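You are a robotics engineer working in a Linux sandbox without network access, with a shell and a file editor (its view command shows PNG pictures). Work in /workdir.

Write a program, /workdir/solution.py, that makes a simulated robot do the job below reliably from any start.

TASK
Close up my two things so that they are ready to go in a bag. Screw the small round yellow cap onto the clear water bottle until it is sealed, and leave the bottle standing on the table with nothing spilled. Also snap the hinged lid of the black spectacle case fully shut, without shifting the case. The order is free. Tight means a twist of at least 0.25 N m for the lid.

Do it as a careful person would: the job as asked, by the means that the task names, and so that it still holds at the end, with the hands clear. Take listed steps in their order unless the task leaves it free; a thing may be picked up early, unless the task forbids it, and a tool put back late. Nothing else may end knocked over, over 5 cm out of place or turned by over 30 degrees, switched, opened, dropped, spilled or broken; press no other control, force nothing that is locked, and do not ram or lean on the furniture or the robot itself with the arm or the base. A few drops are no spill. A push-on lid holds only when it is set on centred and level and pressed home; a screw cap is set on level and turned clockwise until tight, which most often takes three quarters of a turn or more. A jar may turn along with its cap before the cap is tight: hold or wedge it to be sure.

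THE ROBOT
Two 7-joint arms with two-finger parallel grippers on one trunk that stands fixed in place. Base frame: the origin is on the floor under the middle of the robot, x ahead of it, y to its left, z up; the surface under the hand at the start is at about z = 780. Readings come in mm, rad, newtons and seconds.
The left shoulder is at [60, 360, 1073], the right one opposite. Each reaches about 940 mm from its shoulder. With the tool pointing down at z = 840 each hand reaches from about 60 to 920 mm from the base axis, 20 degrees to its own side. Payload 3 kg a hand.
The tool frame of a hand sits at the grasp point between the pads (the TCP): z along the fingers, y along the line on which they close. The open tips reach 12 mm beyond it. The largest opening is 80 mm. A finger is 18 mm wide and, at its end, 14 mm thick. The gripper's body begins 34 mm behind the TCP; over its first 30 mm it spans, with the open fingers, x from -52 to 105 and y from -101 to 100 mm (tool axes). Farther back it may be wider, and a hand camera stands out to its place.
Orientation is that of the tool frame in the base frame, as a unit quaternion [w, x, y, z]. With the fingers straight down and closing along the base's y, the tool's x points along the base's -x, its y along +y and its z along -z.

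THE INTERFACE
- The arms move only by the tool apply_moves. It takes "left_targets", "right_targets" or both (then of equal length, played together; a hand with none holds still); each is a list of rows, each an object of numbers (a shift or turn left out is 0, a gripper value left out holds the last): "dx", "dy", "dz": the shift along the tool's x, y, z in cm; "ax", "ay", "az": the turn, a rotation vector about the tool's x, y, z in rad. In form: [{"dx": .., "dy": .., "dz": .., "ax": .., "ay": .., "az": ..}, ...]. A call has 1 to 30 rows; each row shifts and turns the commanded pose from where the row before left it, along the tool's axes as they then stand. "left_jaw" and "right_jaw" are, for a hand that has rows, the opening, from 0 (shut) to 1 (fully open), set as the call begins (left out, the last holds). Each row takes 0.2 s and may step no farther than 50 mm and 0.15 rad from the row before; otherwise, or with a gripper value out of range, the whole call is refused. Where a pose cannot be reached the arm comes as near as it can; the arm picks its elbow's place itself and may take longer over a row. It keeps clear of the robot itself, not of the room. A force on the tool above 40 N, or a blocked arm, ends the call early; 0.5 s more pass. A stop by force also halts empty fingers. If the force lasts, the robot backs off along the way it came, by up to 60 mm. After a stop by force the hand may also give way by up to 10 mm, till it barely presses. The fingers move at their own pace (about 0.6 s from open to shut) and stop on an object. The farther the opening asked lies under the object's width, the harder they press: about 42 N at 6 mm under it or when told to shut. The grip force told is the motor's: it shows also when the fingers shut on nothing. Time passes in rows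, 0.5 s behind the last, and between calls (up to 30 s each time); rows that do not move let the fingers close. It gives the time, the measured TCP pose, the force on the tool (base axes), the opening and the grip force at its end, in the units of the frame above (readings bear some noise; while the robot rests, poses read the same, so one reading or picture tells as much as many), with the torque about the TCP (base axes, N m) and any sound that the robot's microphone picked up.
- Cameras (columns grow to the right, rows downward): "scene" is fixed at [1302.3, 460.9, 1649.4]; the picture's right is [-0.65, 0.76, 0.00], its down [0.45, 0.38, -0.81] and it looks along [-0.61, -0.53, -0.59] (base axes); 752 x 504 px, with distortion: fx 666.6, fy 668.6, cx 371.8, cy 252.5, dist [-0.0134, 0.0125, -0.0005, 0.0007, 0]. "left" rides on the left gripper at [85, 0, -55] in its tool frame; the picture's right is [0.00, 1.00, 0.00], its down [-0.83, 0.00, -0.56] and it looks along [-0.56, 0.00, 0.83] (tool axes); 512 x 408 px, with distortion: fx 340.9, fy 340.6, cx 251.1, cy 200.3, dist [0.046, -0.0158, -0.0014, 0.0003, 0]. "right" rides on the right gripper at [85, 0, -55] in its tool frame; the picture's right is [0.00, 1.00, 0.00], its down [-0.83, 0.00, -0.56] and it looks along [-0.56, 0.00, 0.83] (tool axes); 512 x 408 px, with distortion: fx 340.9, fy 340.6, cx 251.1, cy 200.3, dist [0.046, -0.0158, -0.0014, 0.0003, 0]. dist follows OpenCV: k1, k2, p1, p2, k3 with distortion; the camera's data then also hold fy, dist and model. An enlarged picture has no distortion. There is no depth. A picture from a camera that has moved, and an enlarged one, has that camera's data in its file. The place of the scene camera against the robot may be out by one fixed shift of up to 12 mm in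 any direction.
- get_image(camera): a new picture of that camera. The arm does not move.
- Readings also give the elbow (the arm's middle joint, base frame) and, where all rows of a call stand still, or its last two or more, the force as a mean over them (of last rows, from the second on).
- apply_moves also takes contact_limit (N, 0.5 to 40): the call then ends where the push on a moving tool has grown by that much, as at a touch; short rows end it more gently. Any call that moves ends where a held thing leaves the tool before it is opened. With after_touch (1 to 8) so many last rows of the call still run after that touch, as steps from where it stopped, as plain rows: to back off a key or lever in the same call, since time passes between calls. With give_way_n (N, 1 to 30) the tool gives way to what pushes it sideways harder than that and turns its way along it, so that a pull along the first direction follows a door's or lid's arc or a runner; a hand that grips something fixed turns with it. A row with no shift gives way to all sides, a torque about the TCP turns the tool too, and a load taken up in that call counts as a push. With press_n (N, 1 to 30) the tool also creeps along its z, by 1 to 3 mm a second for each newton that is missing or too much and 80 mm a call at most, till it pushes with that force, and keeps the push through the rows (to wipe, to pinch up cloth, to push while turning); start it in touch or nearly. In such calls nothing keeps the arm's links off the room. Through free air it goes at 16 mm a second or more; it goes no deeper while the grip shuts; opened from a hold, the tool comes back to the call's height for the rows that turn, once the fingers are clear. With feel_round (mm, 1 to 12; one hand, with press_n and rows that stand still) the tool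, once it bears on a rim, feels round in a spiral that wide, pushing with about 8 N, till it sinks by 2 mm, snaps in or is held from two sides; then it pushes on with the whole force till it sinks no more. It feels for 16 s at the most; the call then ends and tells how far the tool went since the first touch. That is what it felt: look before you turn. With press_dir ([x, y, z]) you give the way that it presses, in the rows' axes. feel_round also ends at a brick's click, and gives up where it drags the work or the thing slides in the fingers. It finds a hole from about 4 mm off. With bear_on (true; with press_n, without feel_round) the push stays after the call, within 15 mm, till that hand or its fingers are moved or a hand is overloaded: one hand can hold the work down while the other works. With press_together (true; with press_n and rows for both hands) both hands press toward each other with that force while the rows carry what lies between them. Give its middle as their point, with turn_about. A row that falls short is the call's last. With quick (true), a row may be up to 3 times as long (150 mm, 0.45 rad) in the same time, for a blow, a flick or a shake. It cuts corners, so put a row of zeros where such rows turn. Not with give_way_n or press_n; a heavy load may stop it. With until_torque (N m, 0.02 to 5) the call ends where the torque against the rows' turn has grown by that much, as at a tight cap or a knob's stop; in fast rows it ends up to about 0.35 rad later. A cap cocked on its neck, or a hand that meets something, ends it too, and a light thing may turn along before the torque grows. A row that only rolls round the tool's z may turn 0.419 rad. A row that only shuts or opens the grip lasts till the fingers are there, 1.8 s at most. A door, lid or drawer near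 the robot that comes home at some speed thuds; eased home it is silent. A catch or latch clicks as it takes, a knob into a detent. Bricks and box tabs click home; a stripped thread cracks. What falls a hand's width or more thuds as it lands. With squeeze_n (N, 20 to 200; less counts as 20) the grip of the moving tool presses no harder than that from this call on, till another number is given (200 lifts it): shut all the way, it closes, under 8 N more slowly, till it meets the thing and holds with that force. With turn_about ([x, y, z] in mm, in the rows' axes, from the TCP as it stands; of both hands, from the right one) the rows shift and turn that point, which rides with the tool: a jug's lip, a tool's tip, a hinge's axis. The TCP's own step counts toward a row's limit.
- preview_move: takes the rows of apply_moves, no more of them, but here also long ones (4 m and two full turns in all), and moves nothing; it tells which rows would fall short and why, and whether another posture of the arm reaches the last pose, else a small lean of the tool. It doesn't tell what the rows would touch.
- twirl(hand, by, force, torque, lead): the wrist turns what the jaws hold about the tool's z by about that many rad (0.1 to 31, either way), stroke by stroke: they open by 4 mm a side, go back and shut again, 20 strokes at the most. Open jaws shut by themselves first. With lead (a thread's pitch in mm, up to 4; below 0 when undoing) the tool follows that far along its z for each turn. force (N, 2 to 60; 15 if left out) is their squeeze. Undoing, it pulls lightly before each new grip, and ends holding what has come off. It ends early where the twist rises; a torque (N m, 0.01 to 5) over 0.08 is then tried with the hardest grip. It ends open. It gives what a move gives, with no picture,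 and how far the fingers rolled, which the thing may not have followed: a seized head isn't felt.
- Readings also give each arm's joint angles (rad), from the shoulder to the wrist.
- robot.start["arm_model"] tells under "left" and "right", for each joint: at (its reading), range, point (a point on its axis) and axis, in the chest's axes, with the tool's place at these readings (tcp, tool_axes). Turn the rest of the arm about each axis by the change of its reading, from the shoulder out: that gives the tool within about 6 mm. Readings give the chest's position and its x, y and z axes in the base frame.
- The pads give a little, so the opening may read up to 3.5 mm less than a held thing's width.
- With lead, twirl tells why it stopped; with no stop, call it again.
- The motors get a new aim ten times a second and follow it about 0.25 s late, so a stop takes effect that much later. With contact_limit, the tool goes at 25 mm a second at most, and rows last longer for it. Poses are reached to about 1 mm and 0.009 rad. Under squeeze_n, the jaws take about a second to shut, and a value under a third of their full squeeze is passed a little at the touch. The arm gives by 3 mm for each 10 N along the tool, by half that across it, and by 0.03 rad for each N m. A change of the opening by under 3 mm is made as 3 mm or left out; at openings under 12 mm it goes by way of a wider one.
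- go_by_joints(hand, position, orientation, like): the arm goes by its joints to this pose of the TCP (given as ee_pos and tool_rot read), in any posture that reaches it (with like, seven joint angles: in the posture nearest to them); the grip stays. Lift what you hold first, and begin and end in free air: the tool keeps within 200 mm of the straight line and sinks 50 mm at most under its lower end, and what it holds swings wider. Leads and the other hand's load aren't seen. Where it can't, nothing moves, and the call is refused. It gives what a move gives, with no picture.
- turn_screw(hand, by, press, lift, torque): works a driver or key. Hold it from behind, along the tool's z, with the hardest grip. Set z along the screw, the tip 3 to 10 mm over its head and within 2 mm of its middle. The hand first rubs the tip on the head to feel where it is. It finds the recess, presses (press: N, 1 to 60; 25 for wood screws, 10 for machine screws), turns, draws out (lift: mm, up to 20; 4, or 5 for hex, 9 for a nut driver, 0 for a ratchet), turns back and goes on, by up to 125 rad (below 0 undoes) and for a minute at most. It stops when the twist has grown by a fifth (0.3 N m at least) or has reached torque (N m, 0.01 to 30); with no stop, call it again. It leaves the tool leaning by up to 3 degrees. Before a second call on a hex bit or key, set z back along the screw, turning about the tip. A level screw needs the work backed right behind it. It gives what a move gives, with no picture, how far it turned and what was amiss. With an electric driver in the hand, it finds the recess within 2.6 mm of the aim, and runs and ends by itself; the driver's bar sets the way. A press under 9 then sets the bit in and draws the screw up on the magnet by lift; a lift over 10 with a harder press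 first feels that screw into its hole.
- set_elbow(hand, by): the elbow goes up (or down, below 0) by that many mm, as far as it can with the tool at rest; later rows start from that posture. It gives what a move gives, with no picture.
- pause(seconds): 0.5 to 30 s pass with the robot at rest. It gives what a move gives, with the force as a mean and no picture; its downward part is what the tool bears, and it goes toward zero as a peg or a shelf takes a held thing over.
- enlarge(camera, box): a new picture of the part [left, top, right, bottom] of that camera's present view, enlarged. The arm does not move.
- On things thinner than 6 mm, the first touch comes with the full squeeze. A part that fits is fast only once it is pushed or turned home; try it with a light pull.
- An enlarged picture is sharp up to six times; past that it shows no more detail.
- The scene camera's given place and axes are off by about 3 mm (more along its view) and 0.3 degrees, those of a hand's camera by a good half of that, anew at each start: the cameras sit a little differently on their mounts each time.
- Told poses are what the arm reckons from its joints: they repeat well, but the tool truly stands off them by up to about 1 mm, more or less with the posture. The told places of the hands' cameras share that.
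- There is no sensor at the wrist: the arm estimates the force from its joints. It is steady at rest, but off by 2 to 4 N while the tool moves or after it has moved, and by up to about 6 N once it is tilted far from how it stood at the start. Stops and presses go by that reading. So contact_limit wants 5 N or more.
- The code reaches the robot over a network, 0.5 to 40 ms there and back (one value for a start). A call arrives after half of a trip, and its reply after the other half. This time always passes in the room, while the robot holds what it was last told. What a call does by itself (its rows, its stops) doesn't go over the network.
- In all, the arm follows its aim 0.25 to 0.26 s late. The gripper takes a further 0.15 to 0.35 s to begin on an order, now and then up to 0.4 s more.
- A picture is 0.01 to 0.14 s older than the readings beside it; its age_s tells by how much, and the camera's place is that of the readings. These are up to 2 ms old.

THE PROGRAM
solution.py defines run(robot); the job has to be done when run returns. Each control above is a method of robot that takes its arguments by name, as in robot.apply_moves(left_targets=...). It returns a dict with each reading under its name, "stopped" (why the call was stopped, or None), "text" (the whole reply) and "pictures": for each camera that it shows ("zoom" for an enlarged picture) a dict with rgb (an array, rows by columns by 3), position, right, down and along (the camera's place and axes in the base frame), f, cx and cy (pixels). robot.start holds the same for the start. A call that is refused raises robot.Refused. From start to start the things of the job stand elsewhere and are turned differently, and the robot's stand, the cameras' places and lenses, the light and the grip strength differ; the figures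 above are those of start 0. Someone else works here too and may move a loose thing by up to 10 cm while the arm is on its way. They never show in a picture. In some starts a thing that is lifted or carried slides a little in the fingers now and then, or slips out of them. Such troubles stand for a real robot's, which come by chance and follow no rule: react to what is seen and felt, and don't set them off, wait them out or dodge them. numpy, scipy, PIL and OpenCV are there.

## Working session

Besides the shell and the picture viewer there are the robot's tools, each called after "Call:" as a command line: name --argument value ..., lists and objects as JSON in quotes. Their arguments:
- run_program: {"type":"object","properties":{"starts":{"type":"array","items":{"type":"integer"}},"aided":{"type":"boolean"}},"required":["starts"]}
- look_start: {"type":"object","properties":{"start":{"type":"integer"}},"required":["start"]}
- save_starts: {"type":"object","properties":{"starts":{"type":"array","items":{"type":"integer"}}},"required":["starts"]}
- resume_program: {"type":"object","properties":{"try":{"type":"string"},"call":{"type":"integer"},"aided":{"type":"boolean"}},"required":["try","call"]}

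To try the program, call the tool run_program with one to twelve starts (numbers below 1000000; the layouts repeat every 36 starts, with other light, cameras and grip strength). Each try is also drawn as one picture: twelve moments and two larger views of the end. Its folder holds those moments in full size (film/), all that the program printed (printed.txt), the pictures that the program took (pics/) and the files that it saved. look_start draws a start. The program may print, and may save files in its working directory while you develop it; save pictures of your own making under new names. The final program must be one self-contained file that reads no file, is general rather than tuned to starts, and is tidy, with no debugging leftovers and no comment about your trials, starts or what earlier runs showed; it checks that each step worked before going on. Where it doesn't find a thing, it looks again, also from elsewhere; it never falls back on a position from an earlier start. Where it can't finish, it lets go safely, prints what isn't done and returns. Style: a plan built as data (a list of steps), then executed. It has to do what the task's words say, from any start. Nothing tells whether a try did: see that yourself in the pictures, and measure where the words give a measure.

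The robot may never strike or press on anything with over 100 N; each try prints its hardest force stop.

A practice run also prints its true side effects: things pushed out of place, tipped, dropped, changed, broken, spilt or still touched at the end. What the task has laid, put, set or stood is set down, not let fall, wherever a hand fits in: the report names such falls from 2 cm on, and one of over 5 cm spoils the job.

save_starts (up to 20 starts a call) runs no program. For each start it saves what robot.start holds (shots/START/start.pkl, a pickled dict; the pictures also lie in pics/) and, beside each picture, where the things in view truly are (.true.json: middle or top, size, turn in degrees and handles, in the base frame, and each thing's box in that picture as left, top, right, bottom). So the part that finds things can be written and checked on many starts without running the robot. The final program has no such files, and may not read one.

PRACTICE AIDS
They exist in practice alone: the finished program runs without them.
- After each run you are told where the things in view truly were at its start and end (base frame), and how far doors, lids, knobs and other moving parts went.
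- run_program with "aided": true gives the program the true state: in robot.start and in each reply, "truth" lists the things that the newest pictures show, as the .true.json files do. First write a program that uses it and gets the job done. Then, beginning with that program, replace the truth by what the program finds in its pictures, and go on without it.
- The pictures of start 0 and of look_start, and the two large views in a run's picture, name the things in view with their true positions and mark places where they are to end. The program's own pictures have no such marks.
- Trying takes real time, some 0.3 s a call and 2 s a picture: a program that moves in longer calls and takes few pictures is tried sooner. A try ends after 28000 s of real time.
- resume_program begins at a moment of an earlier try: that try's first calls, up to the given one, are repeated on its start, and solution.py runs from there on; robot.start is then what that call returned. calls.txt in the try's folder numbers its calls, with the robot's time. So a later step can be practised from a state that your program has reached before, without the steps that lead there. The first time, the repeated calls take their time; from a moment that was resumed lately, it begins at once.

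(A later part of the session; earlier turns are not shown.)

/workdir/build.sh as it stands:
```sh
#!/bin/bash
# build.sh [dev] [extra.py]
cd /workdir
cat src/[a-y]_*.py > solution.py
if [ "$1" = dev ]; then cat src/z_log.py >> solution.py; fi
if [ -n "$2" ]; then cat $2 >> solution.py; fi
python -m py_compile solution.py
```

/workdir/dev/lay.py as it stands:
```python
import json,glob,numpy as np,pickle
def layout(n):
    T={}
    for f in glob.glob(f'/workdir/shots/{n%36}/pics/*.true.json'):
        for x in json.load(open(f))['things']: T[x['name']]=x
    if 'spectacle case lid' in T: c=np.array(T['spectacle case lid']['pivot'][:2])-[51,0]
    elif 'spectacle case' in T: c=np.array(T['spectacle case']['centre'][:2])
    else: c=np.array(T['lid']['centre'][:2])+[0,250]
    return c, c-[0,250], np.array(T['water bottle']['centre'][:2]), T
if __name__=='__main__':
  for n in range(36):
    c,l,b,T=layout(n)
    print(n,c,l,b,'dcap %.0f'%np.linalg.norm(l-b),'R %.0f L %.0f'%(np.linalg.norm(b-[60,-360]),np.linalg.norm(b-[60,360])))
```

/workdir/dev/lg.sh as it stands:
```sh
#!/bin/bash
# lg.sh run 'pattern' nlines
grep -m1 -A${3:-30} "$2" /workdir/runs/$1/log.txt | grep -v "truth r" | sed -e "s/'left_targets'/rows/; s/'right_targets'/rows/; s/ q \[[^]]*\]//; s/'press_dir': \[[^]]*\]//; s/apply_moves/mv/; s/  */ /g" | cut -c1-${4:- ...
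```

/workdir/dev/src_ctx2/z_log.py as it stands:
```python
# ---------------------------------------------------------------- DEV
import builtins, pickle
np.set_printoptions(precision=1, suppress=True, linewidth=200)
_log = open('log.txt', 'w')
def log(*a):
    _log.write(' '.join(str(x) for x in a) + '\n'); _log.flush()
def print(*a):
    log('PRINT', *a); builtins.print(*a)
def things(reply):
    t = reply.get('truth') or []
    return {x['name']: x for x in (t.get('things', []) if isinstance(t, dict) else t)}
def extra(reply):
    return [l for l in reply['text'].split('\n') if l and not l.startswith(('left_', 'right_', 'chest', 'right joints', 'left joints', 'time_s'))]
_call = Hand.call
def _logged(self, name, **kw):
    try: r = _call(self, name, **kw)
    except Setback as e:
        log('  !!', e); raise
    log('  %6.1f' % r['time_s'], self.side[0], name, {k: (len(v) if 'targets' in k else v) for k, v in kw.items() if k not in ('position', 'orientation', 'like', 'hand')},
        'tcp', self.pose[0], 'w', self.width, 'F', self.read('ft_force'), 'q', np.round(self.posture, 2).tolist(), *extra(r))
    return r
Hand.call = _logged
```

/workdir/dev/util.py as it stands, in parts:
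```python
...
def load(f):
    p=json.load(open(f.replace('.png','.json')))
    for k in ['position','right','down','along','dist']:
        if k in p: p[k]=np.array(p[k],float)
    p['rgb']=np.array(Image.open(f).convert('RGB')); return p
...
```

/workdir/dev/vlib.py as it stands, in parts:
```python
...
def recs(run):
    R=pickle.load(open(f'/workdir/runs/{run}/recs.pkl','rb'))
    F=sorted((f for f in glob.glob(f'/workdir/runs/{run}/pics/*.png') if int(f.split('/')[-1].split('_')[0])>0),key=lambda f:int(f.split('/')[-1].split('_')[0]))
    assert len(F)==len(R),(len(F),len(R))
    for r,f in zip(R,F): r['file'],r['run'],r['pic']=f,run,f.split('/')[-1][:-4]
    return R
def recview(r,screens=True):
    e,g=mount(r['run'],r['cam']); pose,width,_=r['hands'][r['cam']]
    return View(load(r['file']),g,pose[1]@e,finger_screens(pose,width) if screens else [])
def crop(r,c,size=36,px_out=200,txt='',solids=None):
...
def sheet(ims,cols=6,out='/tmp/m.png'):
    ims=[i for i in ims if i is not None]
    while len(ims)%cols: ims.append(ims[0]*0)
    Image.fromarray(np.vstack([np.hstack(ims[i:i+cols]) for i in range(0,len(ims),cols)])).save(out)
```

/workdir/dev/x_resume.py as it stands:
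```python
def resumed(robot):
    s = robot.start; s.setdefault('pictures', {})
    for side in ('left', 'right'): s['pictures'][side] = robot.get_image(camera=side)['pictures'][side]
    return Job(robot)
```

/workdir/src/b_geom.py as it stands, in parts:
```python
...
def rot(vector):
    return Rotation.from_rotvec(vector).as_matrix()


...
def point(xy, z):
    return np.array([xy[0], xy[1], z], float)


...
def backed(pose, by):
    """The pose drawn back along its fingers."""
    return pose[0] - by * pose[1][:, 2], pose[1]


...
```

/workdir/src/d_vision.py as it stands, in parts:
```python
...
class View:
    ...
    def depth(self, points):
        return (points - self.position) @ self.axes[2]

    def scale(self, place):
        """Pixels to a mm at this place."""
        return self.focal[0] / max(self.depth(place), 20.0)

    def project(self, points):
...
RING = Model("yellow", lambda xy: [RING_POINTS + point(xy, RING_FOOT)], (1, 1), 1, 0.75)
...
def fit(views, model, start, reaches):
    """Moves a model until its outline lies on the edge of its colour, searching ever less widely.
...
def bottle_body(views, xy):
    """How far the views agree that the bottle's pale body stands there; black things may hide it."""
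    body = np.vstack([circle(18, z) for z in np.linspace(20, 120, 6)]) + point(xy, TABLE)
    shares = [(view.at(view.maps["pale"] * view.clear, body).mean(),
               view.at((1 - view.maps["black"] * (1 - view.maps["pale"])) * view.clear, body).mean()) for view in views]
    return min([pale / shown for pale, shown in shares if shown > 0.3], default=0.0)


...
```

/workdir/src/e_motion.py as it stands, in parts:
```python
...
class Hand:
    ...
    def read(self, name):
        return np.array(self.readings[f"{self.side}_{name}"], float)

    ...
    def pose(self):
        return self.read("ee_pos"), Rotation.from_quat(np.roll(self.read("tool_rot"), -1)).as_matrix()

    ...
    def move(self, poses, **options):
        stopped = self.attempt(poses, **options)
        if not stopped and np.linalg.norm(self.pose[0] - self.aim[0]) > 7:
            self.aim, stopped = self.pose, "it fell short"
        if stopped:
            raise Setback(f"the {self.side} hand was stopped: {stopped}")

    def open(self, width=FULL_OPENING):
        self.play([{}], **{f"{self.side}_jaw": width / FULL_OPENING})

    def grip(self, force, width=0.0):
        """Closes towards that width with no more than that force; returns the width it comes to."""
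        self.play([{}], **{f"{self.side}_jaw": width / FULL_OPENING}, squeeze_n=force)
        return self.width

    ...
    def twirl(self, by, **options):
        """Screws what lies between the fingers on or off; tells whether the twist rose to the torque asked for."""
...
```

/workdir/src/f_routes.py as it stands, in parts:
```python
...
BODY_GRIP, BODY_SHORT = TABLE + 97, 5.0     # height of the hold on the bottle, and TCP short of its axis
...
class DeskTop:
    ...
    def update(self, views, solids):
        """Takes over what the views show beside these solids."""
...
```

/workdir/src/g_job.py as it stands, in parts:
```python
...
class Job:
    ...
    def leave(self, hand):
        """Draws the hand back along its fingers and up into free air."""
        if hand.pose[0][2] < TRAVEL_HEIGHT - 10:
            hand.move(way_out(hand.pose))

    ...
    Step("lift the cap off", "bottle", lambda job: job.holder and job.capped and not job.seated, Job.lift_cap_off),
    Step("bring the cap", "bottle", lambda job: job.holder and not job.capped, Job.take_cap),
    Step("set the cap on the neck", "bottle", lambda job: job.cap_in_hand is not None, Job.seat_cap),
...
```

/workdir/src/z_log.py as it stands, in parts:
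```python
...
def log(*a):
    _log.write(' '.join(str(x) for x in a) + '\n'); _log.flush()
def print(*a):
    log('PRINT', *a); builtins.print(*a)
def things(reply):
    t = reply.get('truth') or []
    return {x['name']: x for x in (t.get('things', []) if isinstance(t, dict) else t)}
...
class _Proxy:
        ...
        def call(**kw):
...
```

View /workdir/runs/039_start1016/film.png

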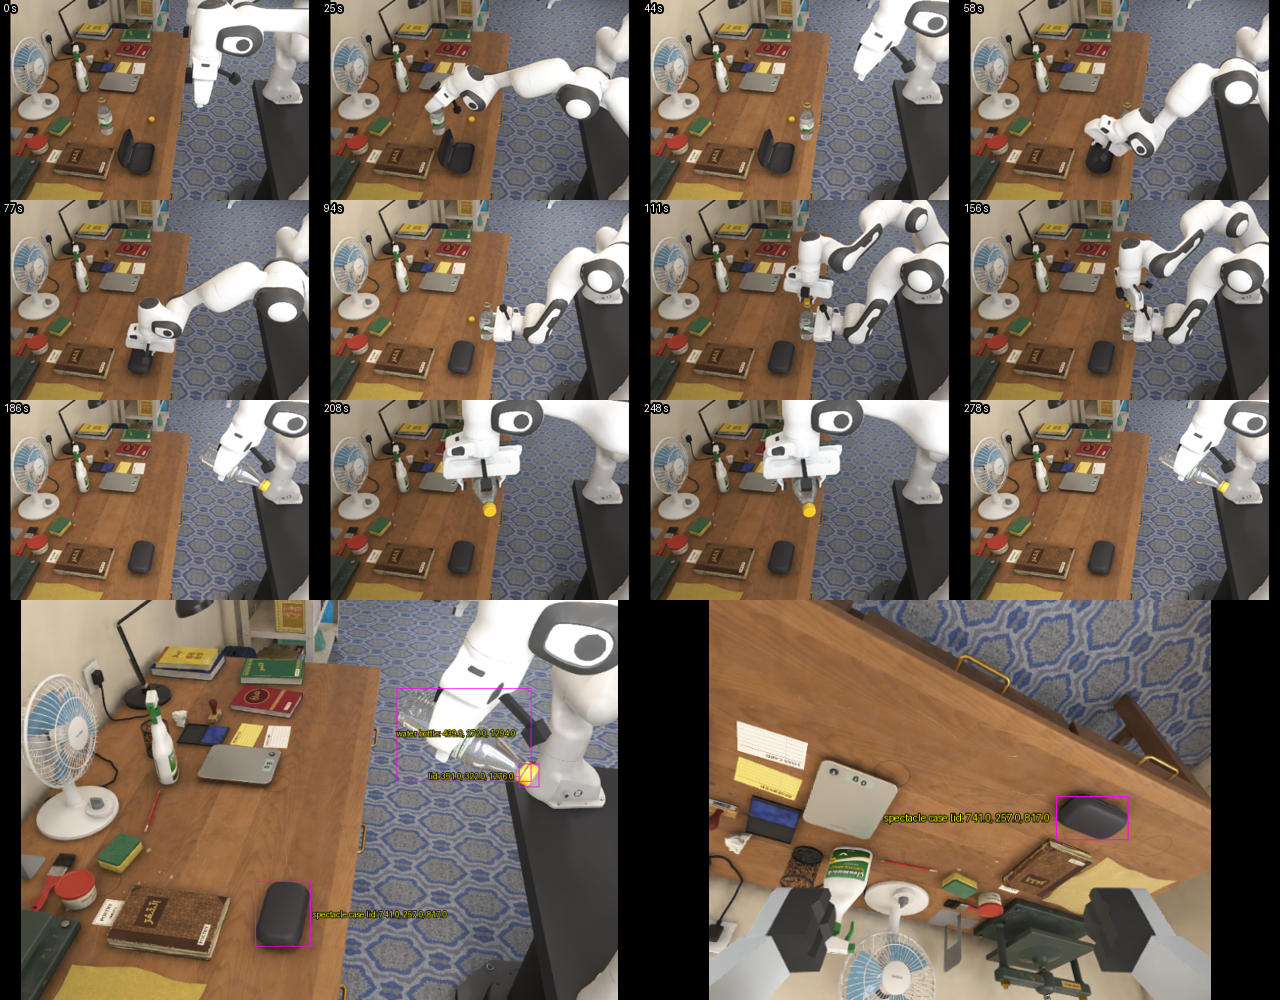

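```bash
cd /workdir; cat > /tmp/a.py <<'E'
exec(open('/workdir/dev/vlib.py').read())
for run in ['039_start1015','039_start1016','039_start1008','039_start1013','039_start1025','039_start1028','038_start1033']:
    R=recs(run); o=[]
    for r in R:
        if r['name']=='get_image' and 'water bottle' in r['fresh'] and r['step'][:5] in('bring','set t','screw') and 'lid' not in r['step']:
            h=min(r['hands'].values(),key=lambda h:abs(h[0][0][2]-877))
            b=r['truth']['water bottle']; x='%s %s w%.1f t%s z%.0f'%(r['step'][:5],((np.array(b['centre'])-h[0][0])@h[0][1]).round(0),h[1],b['tilt'],b['centre'][2])
            if x not in o: o.append(x)
    print(run[-4:],*o,sep=' | ')
    import subprocess; print('   ',subprocess.run(f"grep -A6 'STEP let go' runs/{run}/log.txt | grep -E 'jaw|targets' | sed -E 's/ q .*//; s/apply_moves//; s/.(left|right)_targets.: //' | tail -2 | tr '\\n' ' '",shell=True,capture_output=True,text=True).stdout)
E
OMP_NUM_THREADS=1 python3 /tmp/a.py; dev/lg.sh 039_start1016 "STEP hold" 12 200 | grep -v LOOK; ls runs/039_start1016/pics | sed -n 60,100p | tr '\n' ' '
```

```text
1015 | bring [10. -0.  4.] w59.3 t0 z887 | set t [10. -0.  4.] w59.3 t0 z887 | bring [ 9. -0.  4.] w57.4 t0 z887 | set t [ 9. -0.  4.] w57.4 t0 z887 | screw [ 9. -0.  4.] w57.4 t0 z887 | screw [10.  0. -2.] w62.5 t0 z887
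       235.4 l  {1, 'left_jaw': 1.0} tcp [ 713.8 -128.6  877.6] w 76.6 g 0.0 F [-3.9 -3.9 -0.4]    237.5 l  {8} tcp [ 660.3 -141.7 1066.7] w 76.8 g 0.0 F [-3.2 -2.1 -5.4] 
1016 | bring [9. 0. 4.] w58.7 t0 z887 | bring [ 9. -0.  4.] w58.7 t0 z887 | set t [ 9. -0.  4.] w58.7 t0 z887 | set t [9. 0. 4.] w58.7 t0 z887 | set t [ 9. -1.  4.] w58.7 t0 z887 | screw [9. 0. 4.] w58.7 t0 z887 | screw [ 9. -1. -3.] w62.0 t0 z887
       162.8 l  {1, 'left_jaw': 1.0} tcp [647.2 102.5 877.7] w 76.2 g 0.1 F [-2.3 -0.3 -1.9]    165.0 l  {8} tcp [ 591.9  104.  1066.8] w 77.2 g 0.0 F [-1.4  1.7 -6.9] 
1008 | bring [ 9. -0.  3.] w59.1 t0 z887 | bring [ 9. -1.  3.] w59.1 t0 z887 | set t [ 9. -0.  3.] w59.1 t0 z887 | set t [10. -1.  3.] w59.2 t0 z887 | screw [10. -1.  3.] w59.2 t0 z887 | screw [ 9. -1.  3.] w58.6 t0 z887
       150.2 l  {1, 'left_jaw': 1.0} tcp [ 603.5 -104.9  877.6] w 79.6 g 0.0 F [ 0.6 -1.3  2. ]    152.3 l  {8} tcp [ 550.3  -90.5 1067.9] w 79.6 g 0.1 F [-0.6 -3.5 -1.5] 
1013 | bring [10. -0.  6.] w57.6 t0 z887 | bring [10. -1.  5.] w57.6 t0 z887 | set t [10. -0.  6.] w57.6 t0 z887 | set t [11. -0.  6.] w57.6 t1 z887 | screw [11. -0.  6.] w57.6 t1 z887 | screw [11. -0.  6.] w57.4 t0 z887
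       170.4 l  {1, 'left_jaw': 1.0} tcp [603.  148.8 876. ] w 79.9 g 0.1 F [-1.6  0.7  3.5]    172.5 l  {8} tcp [ 575.7  197.3 1067.2] w 79.9 g 0.0 F [-1.6  0.7  2.3] 
1025 | bring [ 9. -0.  5.] w59.0 t0 z887 | bring [ 9. -0.  5.] w58.9 t0 z887 | set t [10. -1.  5.] w58.9 t0 z887 | set t [10. -0.  5.] w58.9 t0 z887 | screw [10. -0.  5.] w58.9 t0 z887 | screw [10.  0.  4.] w59.6 t0 z887
       170.7 l  {1, 'left_jaw': 1.0} tcp [ 713.2 -176.1  877.6] w 79.9 g 0.0 F [-4.   1.7 -4.6]    172.9 l  {8} tcp [ 658.3 -176.1 1068. ] w 79.9 g 0.0 F [-3.4  1.6 -3.8] 
1028 | bring [9. 0. 7.] w57.4 t0 z887 | bring [10.  0.  7.] w57.3 t0 z887 | set t [10.  0.  7.] w57.4 t0 z887 | set t [10. -0.  7.] w57.1 t0 z887 | screw [10. -0.  7.] w57.1 t0 z887 | screw [10.  0.  6.] w57.1 t0 z887
       181.9 r  {1, 'right_jaw': 1.0} tcp [620.3 -59.2 877.4] w 79.9 g 0.1 F [ 0.1  0.6 -2.4]    184.1 r  {8} tcp [ 605.9 -111.9 1069. ] w 79.9 g 0.1 F [ 2.1  1.1 -1. ] 
1033 | bring [ 9. -1.  6.] w57.0 t0 z887 | bring [ 8. -1.  6.] w57.0 t0 z886 | set t [ 9. -1.  6.] w56.8 t0 z887 | set t [10. -1.  6.] w56.8 t0 z887 | screw [10. -1.  6.] w56.8 t0 z887 | screw [10. -1.  6.] w56.6 t0 z887
       154.6 r  {1, 'right_jaw': 1.0} tcp [658.9 -77.1 877.3] w 79.6 g 0.1 F [ 3.   7.1 -3.6]    156.8 r  {8} tcp [ 645.2 -130.7 1067.9] w 79.6 g 0.1 F [ 3.   6.1 -4.4] 
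STEP hold the bottle
 84.7 l mv {rows: 1, 'left_jaw': 1.0} tcp [ 450.3 274.9 1299.9] w 79.9 g 0.1 F [ 0. 0.6 -1.1]
 88.8 l go_by_joints {} tcp [ 592.5 103.4 1067.3] w 79.9 g 0.1 F [-1.5 1.2 -2.8]
 truth l B [[652.0, 104.0, 886.0], -141.0, 0] cap [[740.0, 8.0, 786.0], -90.0, 0] case [[741.0, 257.0, 790.0], -90.0, 0] L [[741.0, 257.0, 817.0], -0.0]
 91.3 l mv {rows: 7} tcp [592.8 101.9 877.6] w 79.9 g 0.0 F [-1. 0.8 -1.6]
 truth l B [[652.0, 104.0, 886.0], -141.0, 0] cap [[740.0, 8.0, 786.0], -90.0, 0] case [[741.0, 257.0, 790.0], -90.0, 0] L [[741.0, 257.0, 817.0], -0.0]
 92.8 l mv {rows: 4} tcp [648. 102.8 877.8] w 79.9 g 0.1 F [-0.8 0.3 -2.3]
 94.3 l mv {rows: 1, 'left_jaw': 0.7125, 'squeeze_n': 20} tcp [648.1 102.8 877.9] w 59.1 g 11.7 F [-0.7 0.9 -2.1]
 cpu 1.0
058_left.png 059_right.json 059_right.png 060_zoom.json 060_zoom.png 063_left.json 063_left.png 064_right.json 064_right.png 073_left.json 073_left.png 074_right.json 074_right.png 077_left.json 077_left.png 078_right.json 078_right.png 079_zoom.json 079_zoom.png 082_left.json 082_left.png 083_right.json 083_right.png 092_left.json 092_left.png 093_right.json 093_right.png 097_left.json 097_left.png 098_right.json 098_right.png 099_zoom.json 099_zoom.png 100_zoom.json 100_zoom.png 101_zoom.json 101_zoom.png 103_left.json 103_left.png 104_right.json 104_right.png 
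```

```bash
cd /workdir; cat > /tmp/a.py <<'E'
exec(open('/workdir/dev/vlib.py').read())
R=recs('039_start1016')
S=[r for r in R if r['name']=='get_image' and r['step'][:5] in('screw','put t')][:6]
print([(r['pic'],r['n'],r['step']) for r in S])
sheet([load(r['file'])['rgb'] for r in S],3)
E
python3 /tmp/a.py; grep -n twirl runs/039_start1016/calls.txt runs/039_start1015/calls.txt
```

```text
[('138_left', 120, 'screw the cap tight'), ('139_right', 121, 'screw the cap tight'), ('147_left', 127, 'screw the cap tight'), ('148_right', 128, 'screw the cap tight'), ('156_left', 135, 'put the bottle back'), ('157_right', 136, 'put the bottle back')]
runs/039_start1016/calls.txt:125:125 156.4 s twirl
runs/039_start1015/calls.txt:175:175 229.7 s twirl
```

View /tmp/m.png

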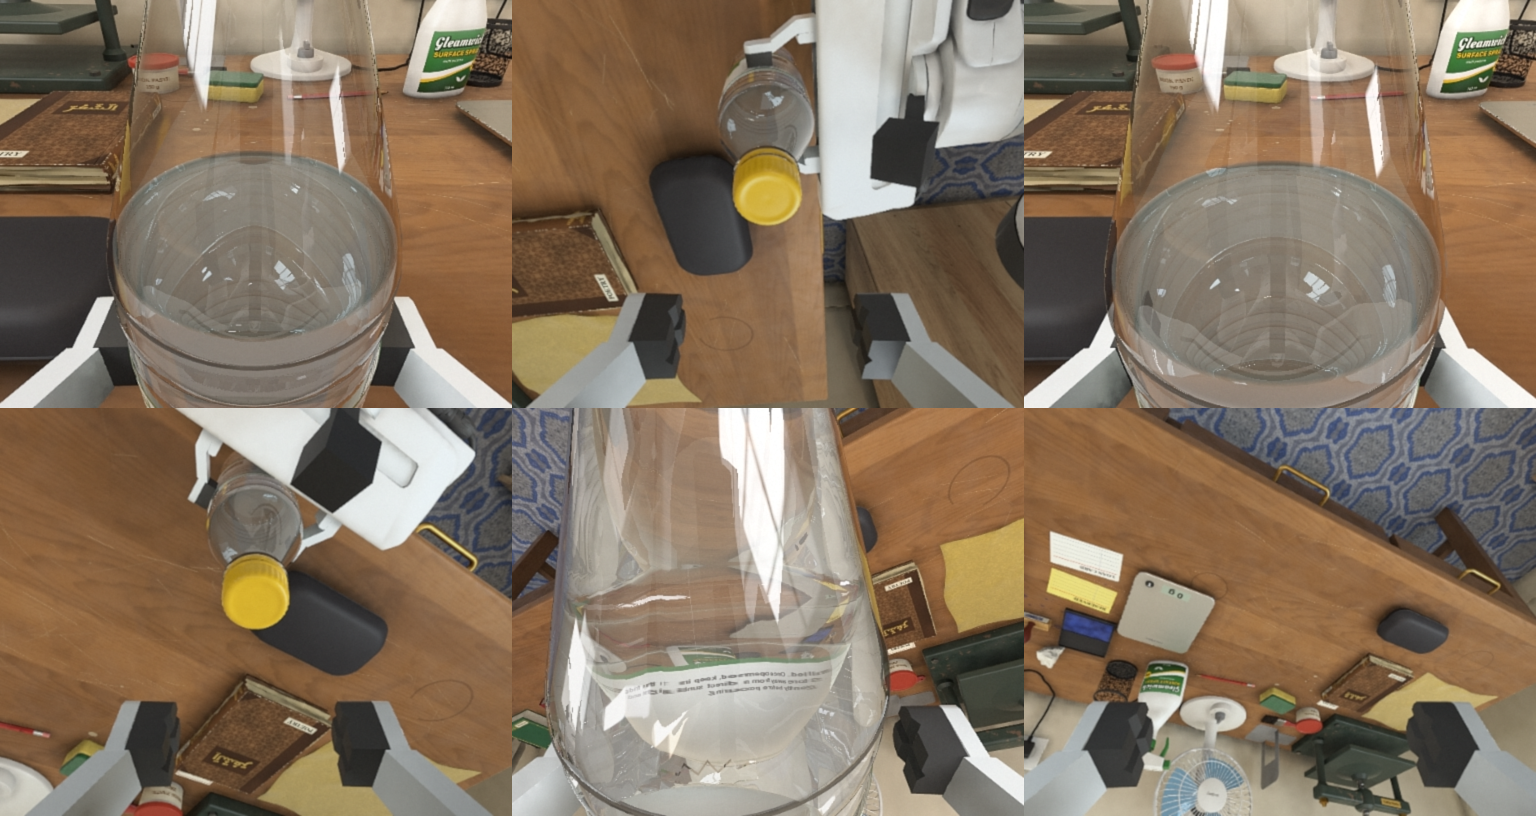

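```bash
cd /workdir
cat > /tmp/x.py <<'E'
def st(job, tag):
    h=job.left; r = job.eyes.robot.get_image(camera='left'); job.left.readings.update({k:v for k,v in r.items() if k!='pictures'}); T=things(r); b=T.get('water bottle')
    print(tag, 'w',h.width,'g',h.read('grip_force'),'F',h.read('ft_force'),'tcp',h.pose[0], b and (((np.array(b['centre'])-h.pose[0])@h.pose[1]).round(0),b['centre'],b['yaw'],b['tilt']))
def run(robot):
    job=resumed(robot); L,R=job.hands; st(job,'start')
    job.leave(R); L.open(); st(job,'open'); L.call('pause',seconds=2); st(job,'paused')
    p=L.pose
    for d in (3,6,10,20,35):
        L.move([backed(p,d)],step=3); st(job,'back %d'%d)
E
cat dev/x_resume.py /tmp/x.py > /tmp/xx.py; ./build.sh dev /tmp/xx.py
```

```text
(no output)
```

Call:
resume_program --try "039_start1016" --call 125 --aided true

```text
start 1016: the program ran to its end; ended at 172 s after 18 calls; force stops 0; side effects: water was pushed out of place; water is still touched; picture: runs/040_start1016/film.png
truly, at the start (base frame, mm): water bottle middle [942.0, 115.0, 886.0], turned -141.0 degrees; spectacle case lid middle [815.0, 258.0, 848.0], turned to 100.0 degrees (shut 0.0, open 100.0); lid middle [740.0, 8.0, 786.0], turned -90.0 degrees
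truly, at the end (base frame, mm): water bottle middle [610.0, 111.0, 887.0], turned -145.0 degrees; spectacle case lid middle [741.0, 257.0, 817.0], turned to -0.0 degrees (shut 0.0, open 100.0); lid middle [610.0, 111.0, 990.0], turned 6.0 degrees; spectacle case middle [741.0, 257.0, 790.0], turned -90.0 degrees; left table drawer middle [798.0, 395.0, 657.0], slid to 0.0 (shut 0.0, open 330.0); poetry book cover middle [980.0, 317.0, 811.0], turned to -0.0 degrees (shut 0.0, open 180.0); book middle [980.0, 312.0, 795.0], turned -90.0 degrees
truly, parts that move: spectacle case lid turns from 0 (shut) to 100 (open) degrees: 100 at the start, -0 to 100 on the way, -0 at the end; poetry book cover turns from 0 (shut) to 180 (open) degrees: -0 at the start, -0 to -0 on the way, -0 at the end; spray bottle trigger turns from 0 (shut) to 20 (open) degrees: -0 at the start, -0 to -0 on the way, -0 at the end; desk fan vanes turns from 0 (shut) to 180 (open) degrees: -0 at the start, -0 to -0 on the way, -0 at the end; desk fan speed dial turns from 0 (shut) to 120 (open) degrees: 0 at the start, 0 to 0 on the way, 0 at the end; middle table drawer slides from 0 (shut) to 330 (open) mm: 0 at the start, 0 to 0 on the way, 0 at the end; left table drawer slides from 0 (shut) to 330 (open) mm: 0 at the start, 0 to 0 on the way, 0 at the end; kitchen scale tare button slides from 0 (shut) to 2 (open) mm: -0 at the start, -0 to -0 on the way, -0 at the end
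start w 62.0 g 20.6 F [-1.5  2.1 -2.5] tcp [647.6 103.1 877.5] (array([10., -1., -3.]), [645.0, 104.0, 887.0], -145.0, 0)
open w 75.9 g 0.0 F [-0.9  0.1 -2.3] tcp [647.5 102.8 877.5] (array([10., -8., -3.]), [645.0, 111.0, 887.0], -145.0, 0)
paused w 76.6 g 0.0 F [-1.6  0.1 -1.7] tcp [647.5 102.8 877.6] (array([ 9., -8., -3.]), [645.0, 111.0, 887.0], -145.0, 0)
back 3 w 76.9 g 0.0 F [ 0.2  1.6 -2.2] tcp [645.1 102.9 877.9] (array([ 9., -8., -2.]), [643.0, 111.0, 887.0], -145.0, 0)
back 6 w 77.2 g 0.0 F [-0.5  1.7 -2.5] tcp [642.3 102.4 877.8] (array([ 9., -9., -2.]), [640.0, 111.0, 887.0], -145.0, 0)
back 10 w 77.5 g 0.1 F [ 0.3  1.1 -3.1] tcp [637.9 102.5 877.9] (array([ 9., -8., -2.]), [636.0, 111.0, 887.0], -145.0, 0)
back 20 w 77.9 g 0.1 F [ 0.9 -0.7 -1.8] tcp [627.7 102.2 877.7] (array([ 9., -9., -3.]), [625.0, 111.0, 887.0], -145.0, 0)
back 35 w 78.2 g 0.0 F [ 0.4  0.4 -2.3] tcp [612.4 102.3 878. ] (array([ 9., -9., -2.]), [610.0, 111.0, 887.0], -145.0, 0)
```

```bash
cd /workdir; cat > dev/x_st.py <<'E'
def st(job, tag, h=None):
    h=h or job.left; r = job.eyes.robot.get_image(camera=h.side); h.readings.update({k:v for k,v in r.items() if k!='pictures'}); T=things(r); b=T.get('water bottle')
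    print(tag, 'w',h.width,'g',h.read('grip_force'),'F',h.read('ft_force'), b and (((np.array(b['centre'])-h.pose[0])@h.pose[1]).round(0).tolist(),b['centre'],b['yaw'],b['tilt']))
    return b
E
cat > /tmp/x.py <<'E'
def run(robot):
    job=resumed(robot); L,R=job.hands; st(job,'start')
    R.grip(60); st(job,'capper grips')
    for w in (66,72,80):
        L.open(w); st(job,'open %d'%w); print('   RF',R.read('ft_force'),R.read('torque'))
    L.call('pause',seconds=2); st(job,'paused')
    p=L.pose
    for d in (3,6,10):
        L.move([backed(p,d)],step=3); st(job,'back %d'%d)
    R.open(52); st(job,'R open')
E
cat dev/x_resume.py dev/x_st.py /tmp/x.py > /tmp/xx.py; ./build.sh dev /tmp/xx.py
```

```text
(no output)
```

Call:
resume_program --try "039_start1016" --call 125 --aided true

```text
start 1016: the program ran to its end; ended at 177 s after 21 calls; force stops 0; side effects: water was pushed out of place; water is still touched; picture: runs/041_start1016/film.png
truly, at the start (base frame, mm): water bottle middle [942.0, 115.0, 886.0], turned -141.0 degrees; spectacle case lid middle [815.0, 258.0, 848.0], turned to 100.0 degrees (shut 0.0, open 100.0); lid middle [740.0, 8.0, 786.0], turned -90.0 degrees
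truly, at the end (base frame, mm): water bottle middle [635.0, 109.0, 887.0], turned -145.0 degrees; spectacle case lid middle [741.0, 257.0, 817.0], turned to -0.0 degrees (shut 0.0, open 100.0); lid middle [636.0, 106.0, 991.0], turned 6.0 degrees; spectacle case middle [741.0, 257.0, 790.0], turned -90.0 degrees; left table drawer middle [798.0, 395.0, 657.0], slid to 0.0 (shut 0.0, open 330.0); poetry book cover middle [980.0, 317.0, 811.0], turned to -0.0 degrees (shut 0.0, open 180.0); book middle [980.0, 312.0, 795.0], turned -90.0 degrees
truly, parts that move: spectacle case lid turns from 0 (shut) to 100 (open) degrees: 100 at the start, -0 to 100 on the way, -0 at the end; left table drawer slides from 0 (shut) to 330 (open) mm: 0 at the start, 0 to 0 on the way, 0 at the end; poetry book cover turns from 0 (shut) to 180 (open) degrees: -0 at the start, -0 to -0 on the way, -0 at the end
start w 62.0 g 20.6 F [-1.5  2.1 -2.5] ([10.0, -1.0, -3.0], [645.0, 104.0, 887.0], -145.0, 0)
capper grips w 62.0 g 21.4 F [-1.4  0.6 -2.4] ([10.0, -1.0, -3.0], [645.0, 104.0, 887.0], -145.0, 0)
open 66 w 62.4 g 0.0 F [-1.7  1.1 -2.4] ([9.0, -1.0, -3.0], [645.0, 104.0, 887.0], -145.0, 0)
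   RF [-1.   1.3  0.1] [-0.2 -0.1  0.1]
open 72 w 68.0 g 0.0 F [-0.4 -1.6 -3.2] ([9.0, -4.0, -3.0], [645.0, 105.0, 887.0], -145.0, 0)
   RF [-1.1  2.6  0.9] [-0.   0.   0.3]
open 80 w 76.2 g 0.0 F [-1.4 -5.  -2. ] ([9.0, -8.0, -3.0], [645.0, 107.0, 887.0], -145.0, 1)
   RF [0.4 4.5 0.6] [-0.3 -0.1  0.2]
paused w 76.6 g 0.0 F [-1.8 -4.8 -1.3] ([8.0, -8.0, -3.0], [645.0, 107.0, 887.0], -145.0, 1)
back 3 w 78.2 g 0.0 F [ 2.5 -0.9 -2.2] ([8.0, -8.0, -2.0], [644.0, 107.0, 887.0], -145.0, 2)
back 6 w 78.5 g 0.1 F [ 5.2 -1.5 -3.8] ([9.0, -8.0, -3.0], [642.0, 107.0, 887.0], -145.0, 2)
back 10 w 79.9 g 0.1 F [10.2 -1.9 -5.7] ([8.0, -9.0, -2.0], [639.0, 108.0, 887.0], -145.0, 2)
R open w 79.9 g 0.1 F [-1.9  2.3 -1.4] ([8.0, -10.0, -3.0], [635.0, 109.0, 887.0], -145.0, 1)
```

```bash
cd /workdir; cat > dev/x_hold.py <<'E'
def run(robot):
    job=resumed(robot); L,R=job.hands; b=st(job,'start'); RL=L.pose[1]; RR=R.pose[1]
    for k in range(N):
        c=np.array(b['centre'][:2]) 
        L.open(74); 
        if L.width<72: st(job,'STUCK'); return
        if k:
            R.move([(point(c,997.5),RR)],step=10); R.grip(25); R.move([(R.aim[0],RR@rot([0,0,.09]))]); R.open(52); R.move([(R.aim[0],RR)])
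        L.move([backed((point(c,BODY_GRIP),RL),D)],step=10)
        for w in (57,55):
            L.grip(20,w)
            if L.read('grip_force')>9: break
            L.open(74)
        r=job.eyes.robot.get_image(camera='left'); b0=things(r)['water bottle']; z0=(np.array(b0['centre'])-L.pose[0])@L.pose[1][:,2]; w0,g0=L.width,L.read('grip_force')
        ok=R.twirl(8.0,torque=TQ)
        r=job.eyes.robot.get_image(camera='left'); b=things(r)['water bottle']; z=(np.array(b['centre'])-L.pose[0])@L.pose[1][:,2]
        print(k,ok,'z %.0f>%.0f w %.1f>%.1f g %.0f>%.0f yaw %.0f %+.0f'%(z0,z,w0,L.width,g0,L.read('grip_force'),b0['yaw'],b['yaw']-b0['yaw']))
E
(cat dev/x_resume.py dev/x_st.py dev/x_hold.py; echo "N,D,TQ=10,8.5,0.44") > /tmp/xx.py; ./build.sh dev /tmp/xx.py
```

```text
(no output)
```

Call:
resume_program --try "039_start1016" --call 124 --aided true

```text
start 1016: the program ran to its end; ended at 376 s after 120 calls; force stops 0; side effects: water is still touched; picture: runs/042_start1016/film.png
truly, at the start (base frame, mm): water bottle middle [942.0, 115.0, 886.0], turned -141.0 degrees; spectacle case lid middle [815.0, 258.0, 848.0], turned to 100.0 degrees (shut 0.0, open 100.0); lid middle [740.0, 8.0, 786.0], turned -90.0 degrees
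truly, at the end (base frame, mm): water bottle middle [653.0, 111.0, 887.0], turned 102.0 degrees; spectacle case lid middle [741.0, 257.0, 817.0], turned to -0.0 degrees (shut 0.0, open 100.0); lid middle [653.0, 111.0, 990.0], turned -109.0 degrees; spectacle case middle [741.0, 257.0, 790.0], turned -90.0 degrees; left table drawer middle [798.0, 395.0, 657.0], slid to 0.0 (shut 0.0, open 330.0); poetry book cover middle [980.0, 317.0, 811.0], turned to -0.0 degrees (shut 0.0, open 180.0); book middle [980.0, 312.0, 795.0], turned -90.0 degrees
truly, parts that move: spectacle case lid turns from 0 (shut) to 100 (open) degrees: 100 at the start, -0 to 100 on the way, -0 at the end; poetry book cover turns from 0 (shut) to 180 (open) degrees: -0 at the start, -0 to -0 on the way, -0 at the end; spray bottle trigger turns from 0 (shut) to 20 (open) degrees: -0 at the start, -0 to -0 on the way, -0 at the end; desk fan vanes turns from 0 (shut) to 180 (open) degrees: -0 at the start, -0 to -0 on the way, -0 at the end; desk fan speed dial turns from 0 (shut) to 120 (open) degrees: 0 at the start, 0 to 0 on the way, 0 at the end; middle table drawer slides from 0 (shut) to 330 (open) mm: 0 at the start, 0 to 0 on the way, 0 at the end; left table drawer slides from 0 (shut) to 330 (open) mm: 0 at the start, 0 to 0 on the way, 0 at the end; kitchen scale tare button slides from 0 (shut) to 2 (open) mm: -0 at the start, -0 to -0 on the way, -0 at the end
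start w 58.7 g 7.5 F [-1.6  0.4 -2.9] ([10.0, -1.0, 4.0], [652.0, 104.0, 887.0], -139.0, 0)
0 True z 8>8 w 57.4>56.8 g 12>11 yaw -139 +4
1 True z 9>10 w 59.1>58.7 g 9>8 yaw -140 +0
2 True z 9>8 w 58.7>58.7 g 11>11 yaw -145 -6
3 True z 8>8 w 58.4>58.4 g 11>10 yaw -156 -13
4 True z 8>8 w 58.4>58.7 g 11>10 yaw -174 -5
5 True z 8>9 w 58.4>58.4 g 11>7 yaw 176 -14
6 True z 9>10 w 58.7>58.7 g 10>10 yaw 157 +0
7 True z 8>9 w 58.7>58.7 g 12>7 yaw 152 -21
8 True z 9>8 w 58.7>58.7 g 10>10 yaw 126 -6
9 True z 9>8 w 58.7>58.4 g 11>8 yaw 115 -13
```

```bash
cd /workdir
dev/lg.sh 039_start1010 "STEP hold" 8 220; dev/lg.sh 039_start1009 "STEP bring the cap" 12 220; cat > /tmp/a.py <<'E'
exec(open('/workdir/dev/vlib.py').read())
ims=[]
for run,step in (('039_start1010','hold the'),('039_start1009','bring the cap')):
    R=recs(run); S=[r for r in R if r['step'].startswith(step)]; 
    if '1009' in run: S=S[:10][-8:]
    for r in S[:8]:
        im=cv2.resize(load(r['file'])['rgb'],(384,306)); cv2.putText(im,r['pic']+r['cam'],(2,14),0,.5,(255,0,255)); ims.append(im)
sheet(ims,4)
E
python3 /tmp/a.py
```

```text
STEP hold the bottle
 84.0 l mv {rows: 1, 'left_jaw': 1.0} tcp [ 450.4 275.2 1300.2] w 79.7 g 0.1 F [-2.1 -0.5 0.4]
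 87.3 l go_by_joints {} tcp [ 655.7 -118.3 1067.7] w 79.7 g 0.0 F [-3.7 2.5 0.1]
 truth l B [[705.0, -89.0, 887.0], -102.0, 0] cap [[690.0, 33.0, 786.0], -90.0, 0] L [[694.0, 284.0, 817.0], -0.0]
 LOOK ('bottle', 'case', 'cap') missing ['bottle', 'cap'] case [698.1 290.2 1.5 -3.7] bottle [707.5 -88.3] cap [691.8 33.3 786.5 0. 0. ] cpu 1.2
 cpu 2.1
PRINT Could not hold the bottle: the bottle is not to be seen.
 89.5 r mv {rows: 1, 'right_jaw': 0.9487500000000001} tcp [ 450.1 -275. 1299.9] w 76.0 g 0.0 F [-0.2 0. 0.3]
STEP bring the cap
 95.0 r mv {rows: 1, 'right_jaw': 0.65} tcp [ 450. -274.9 1300.4] w 51.6 g 0.0 F [0.3 1.2 0.8]
 97.9 r go_by_joints {} tcp [ 782.8 -70.7 1068.1] w 51.6 g 0.1 F [-0.5 0.1 0.8]
 truth l B [[690.0, 32.0, 887.0], -62.0, 0] cap [[791.0, -50.0, 786.0], -90.0, 0] case [[795.0, 201.0, 790.0], -91.0, 0] L [[795.0, 201.0, 817.0], -0.0]
 LOOK ('cap', 'case') missing ['cap'] case [798.2 199.8 -0.3 0.7] bottle [689.7 31.3] cap [790.9 -52. 786.5 0. 0. ] cpu 0.2
 cpu 0.5
PRINT Could not bring the cap: the cap is not to be seen.
 99.3 r mv {rows: 1, 'right_jaw': 0.9574999999999999} tcp [ 782.8 -71.1 1068.2] w 76.6 g 0.1 F [-0.5 0.1 1. ]
 100.2 l mv {rows: 1, 'left_jaw': 1.0} tcp [684.9 31.6 877.6] w 80.0 g 0.2 F [ 2.8 -2.8 -1.1]
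 102.3 l mv {rows: 8} tcp [ 630.6 31.9 1068. ] w 80.0 g 0.0 F [ 4.2 -2.4 -0.9]
STEP find the things
 106.2 l go_by_joints {} tcp [ 449.8 275.1 1300.2] w 80.0 g 0.0 F [ 0.7 -0.9 -1. ]
```

View /tmp/m.png

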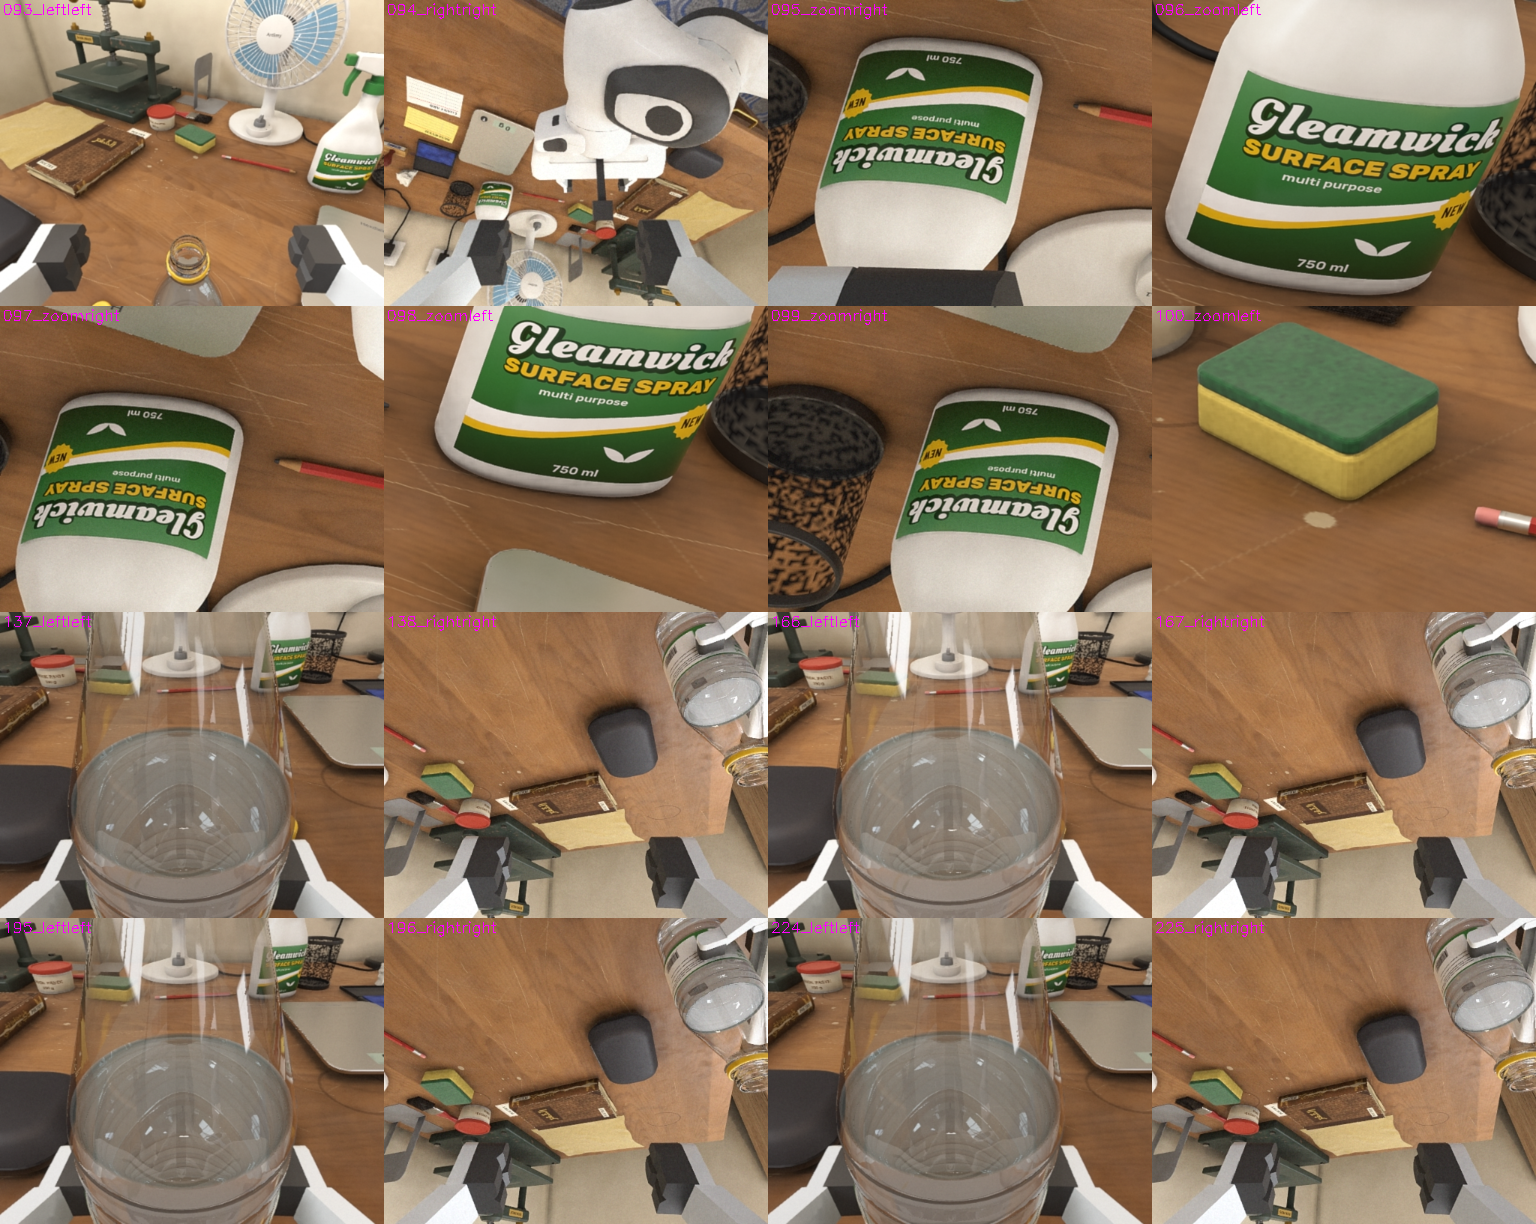

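```bash
cd /workdir; cat > /tmp/a.py <<'E'
exec(open('/workdir/dev/vlib.py').read())
R=recs('039_start1010'); r=[r for r in R if r['pic']=='093_left'][0]; v=recview(r)
for xy in ([707.5,-88.3],[705,-89]):
  for re in ((5,2),(5,2,1.5),(3,1.5)): print(fit([v],RING,xy,re))
print(bottle_body([v],[705,-89]), v.scale(point([705,-89],980)),v.depth(point([705,-89],980)))
a=crop(r,[705,-89,985],40,400,solids=RING.solids(fit([v],RING,[707.5,-88.3],(5,2)).values))
px=v.project(np.array([705,-89,985.])).astype(int); y=cv2.resize((v.maps['yellow'][px[1]-60:px[1]+60,px[0]-60:px[0]+60]*255).astype(np.uint8),(400,400))
sheet([a,np.dstack([y]*3)],2)
E
python3 /tmp/a.py
```

```text
Sighting(values=array([725.6, -72.4]), quality=np.float64(0.19241950219452564), seen=np.float64(0.9999999999884394))
Sighting(values=array([725.7, -72.1]), quality=np.float64(0.19242617858668376), seen=np.float64(0.9999999999884294))
Sighting(values=array([718.3, -89. ]), quality=np.float64(0.054707866063193535), seen=np.float64(0.9999999999894167))
Sighting(values=array([703.5, -90.2]), quality=np.float64(0.7899822531547113), seen=np.float64(0.9999999999902934))
Sighting(values=array([703.6, -90.2]), quality=np.float64(0.8564464815802739), seen=np.float64(0.9999999999902889))
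Sighting(values=array([703.7, -90.1]), quality=np.float64(0.829260256848994), seen=np.float64(0.9999999999902857))
0.0 1.787665582407165 190.69562190763003
```

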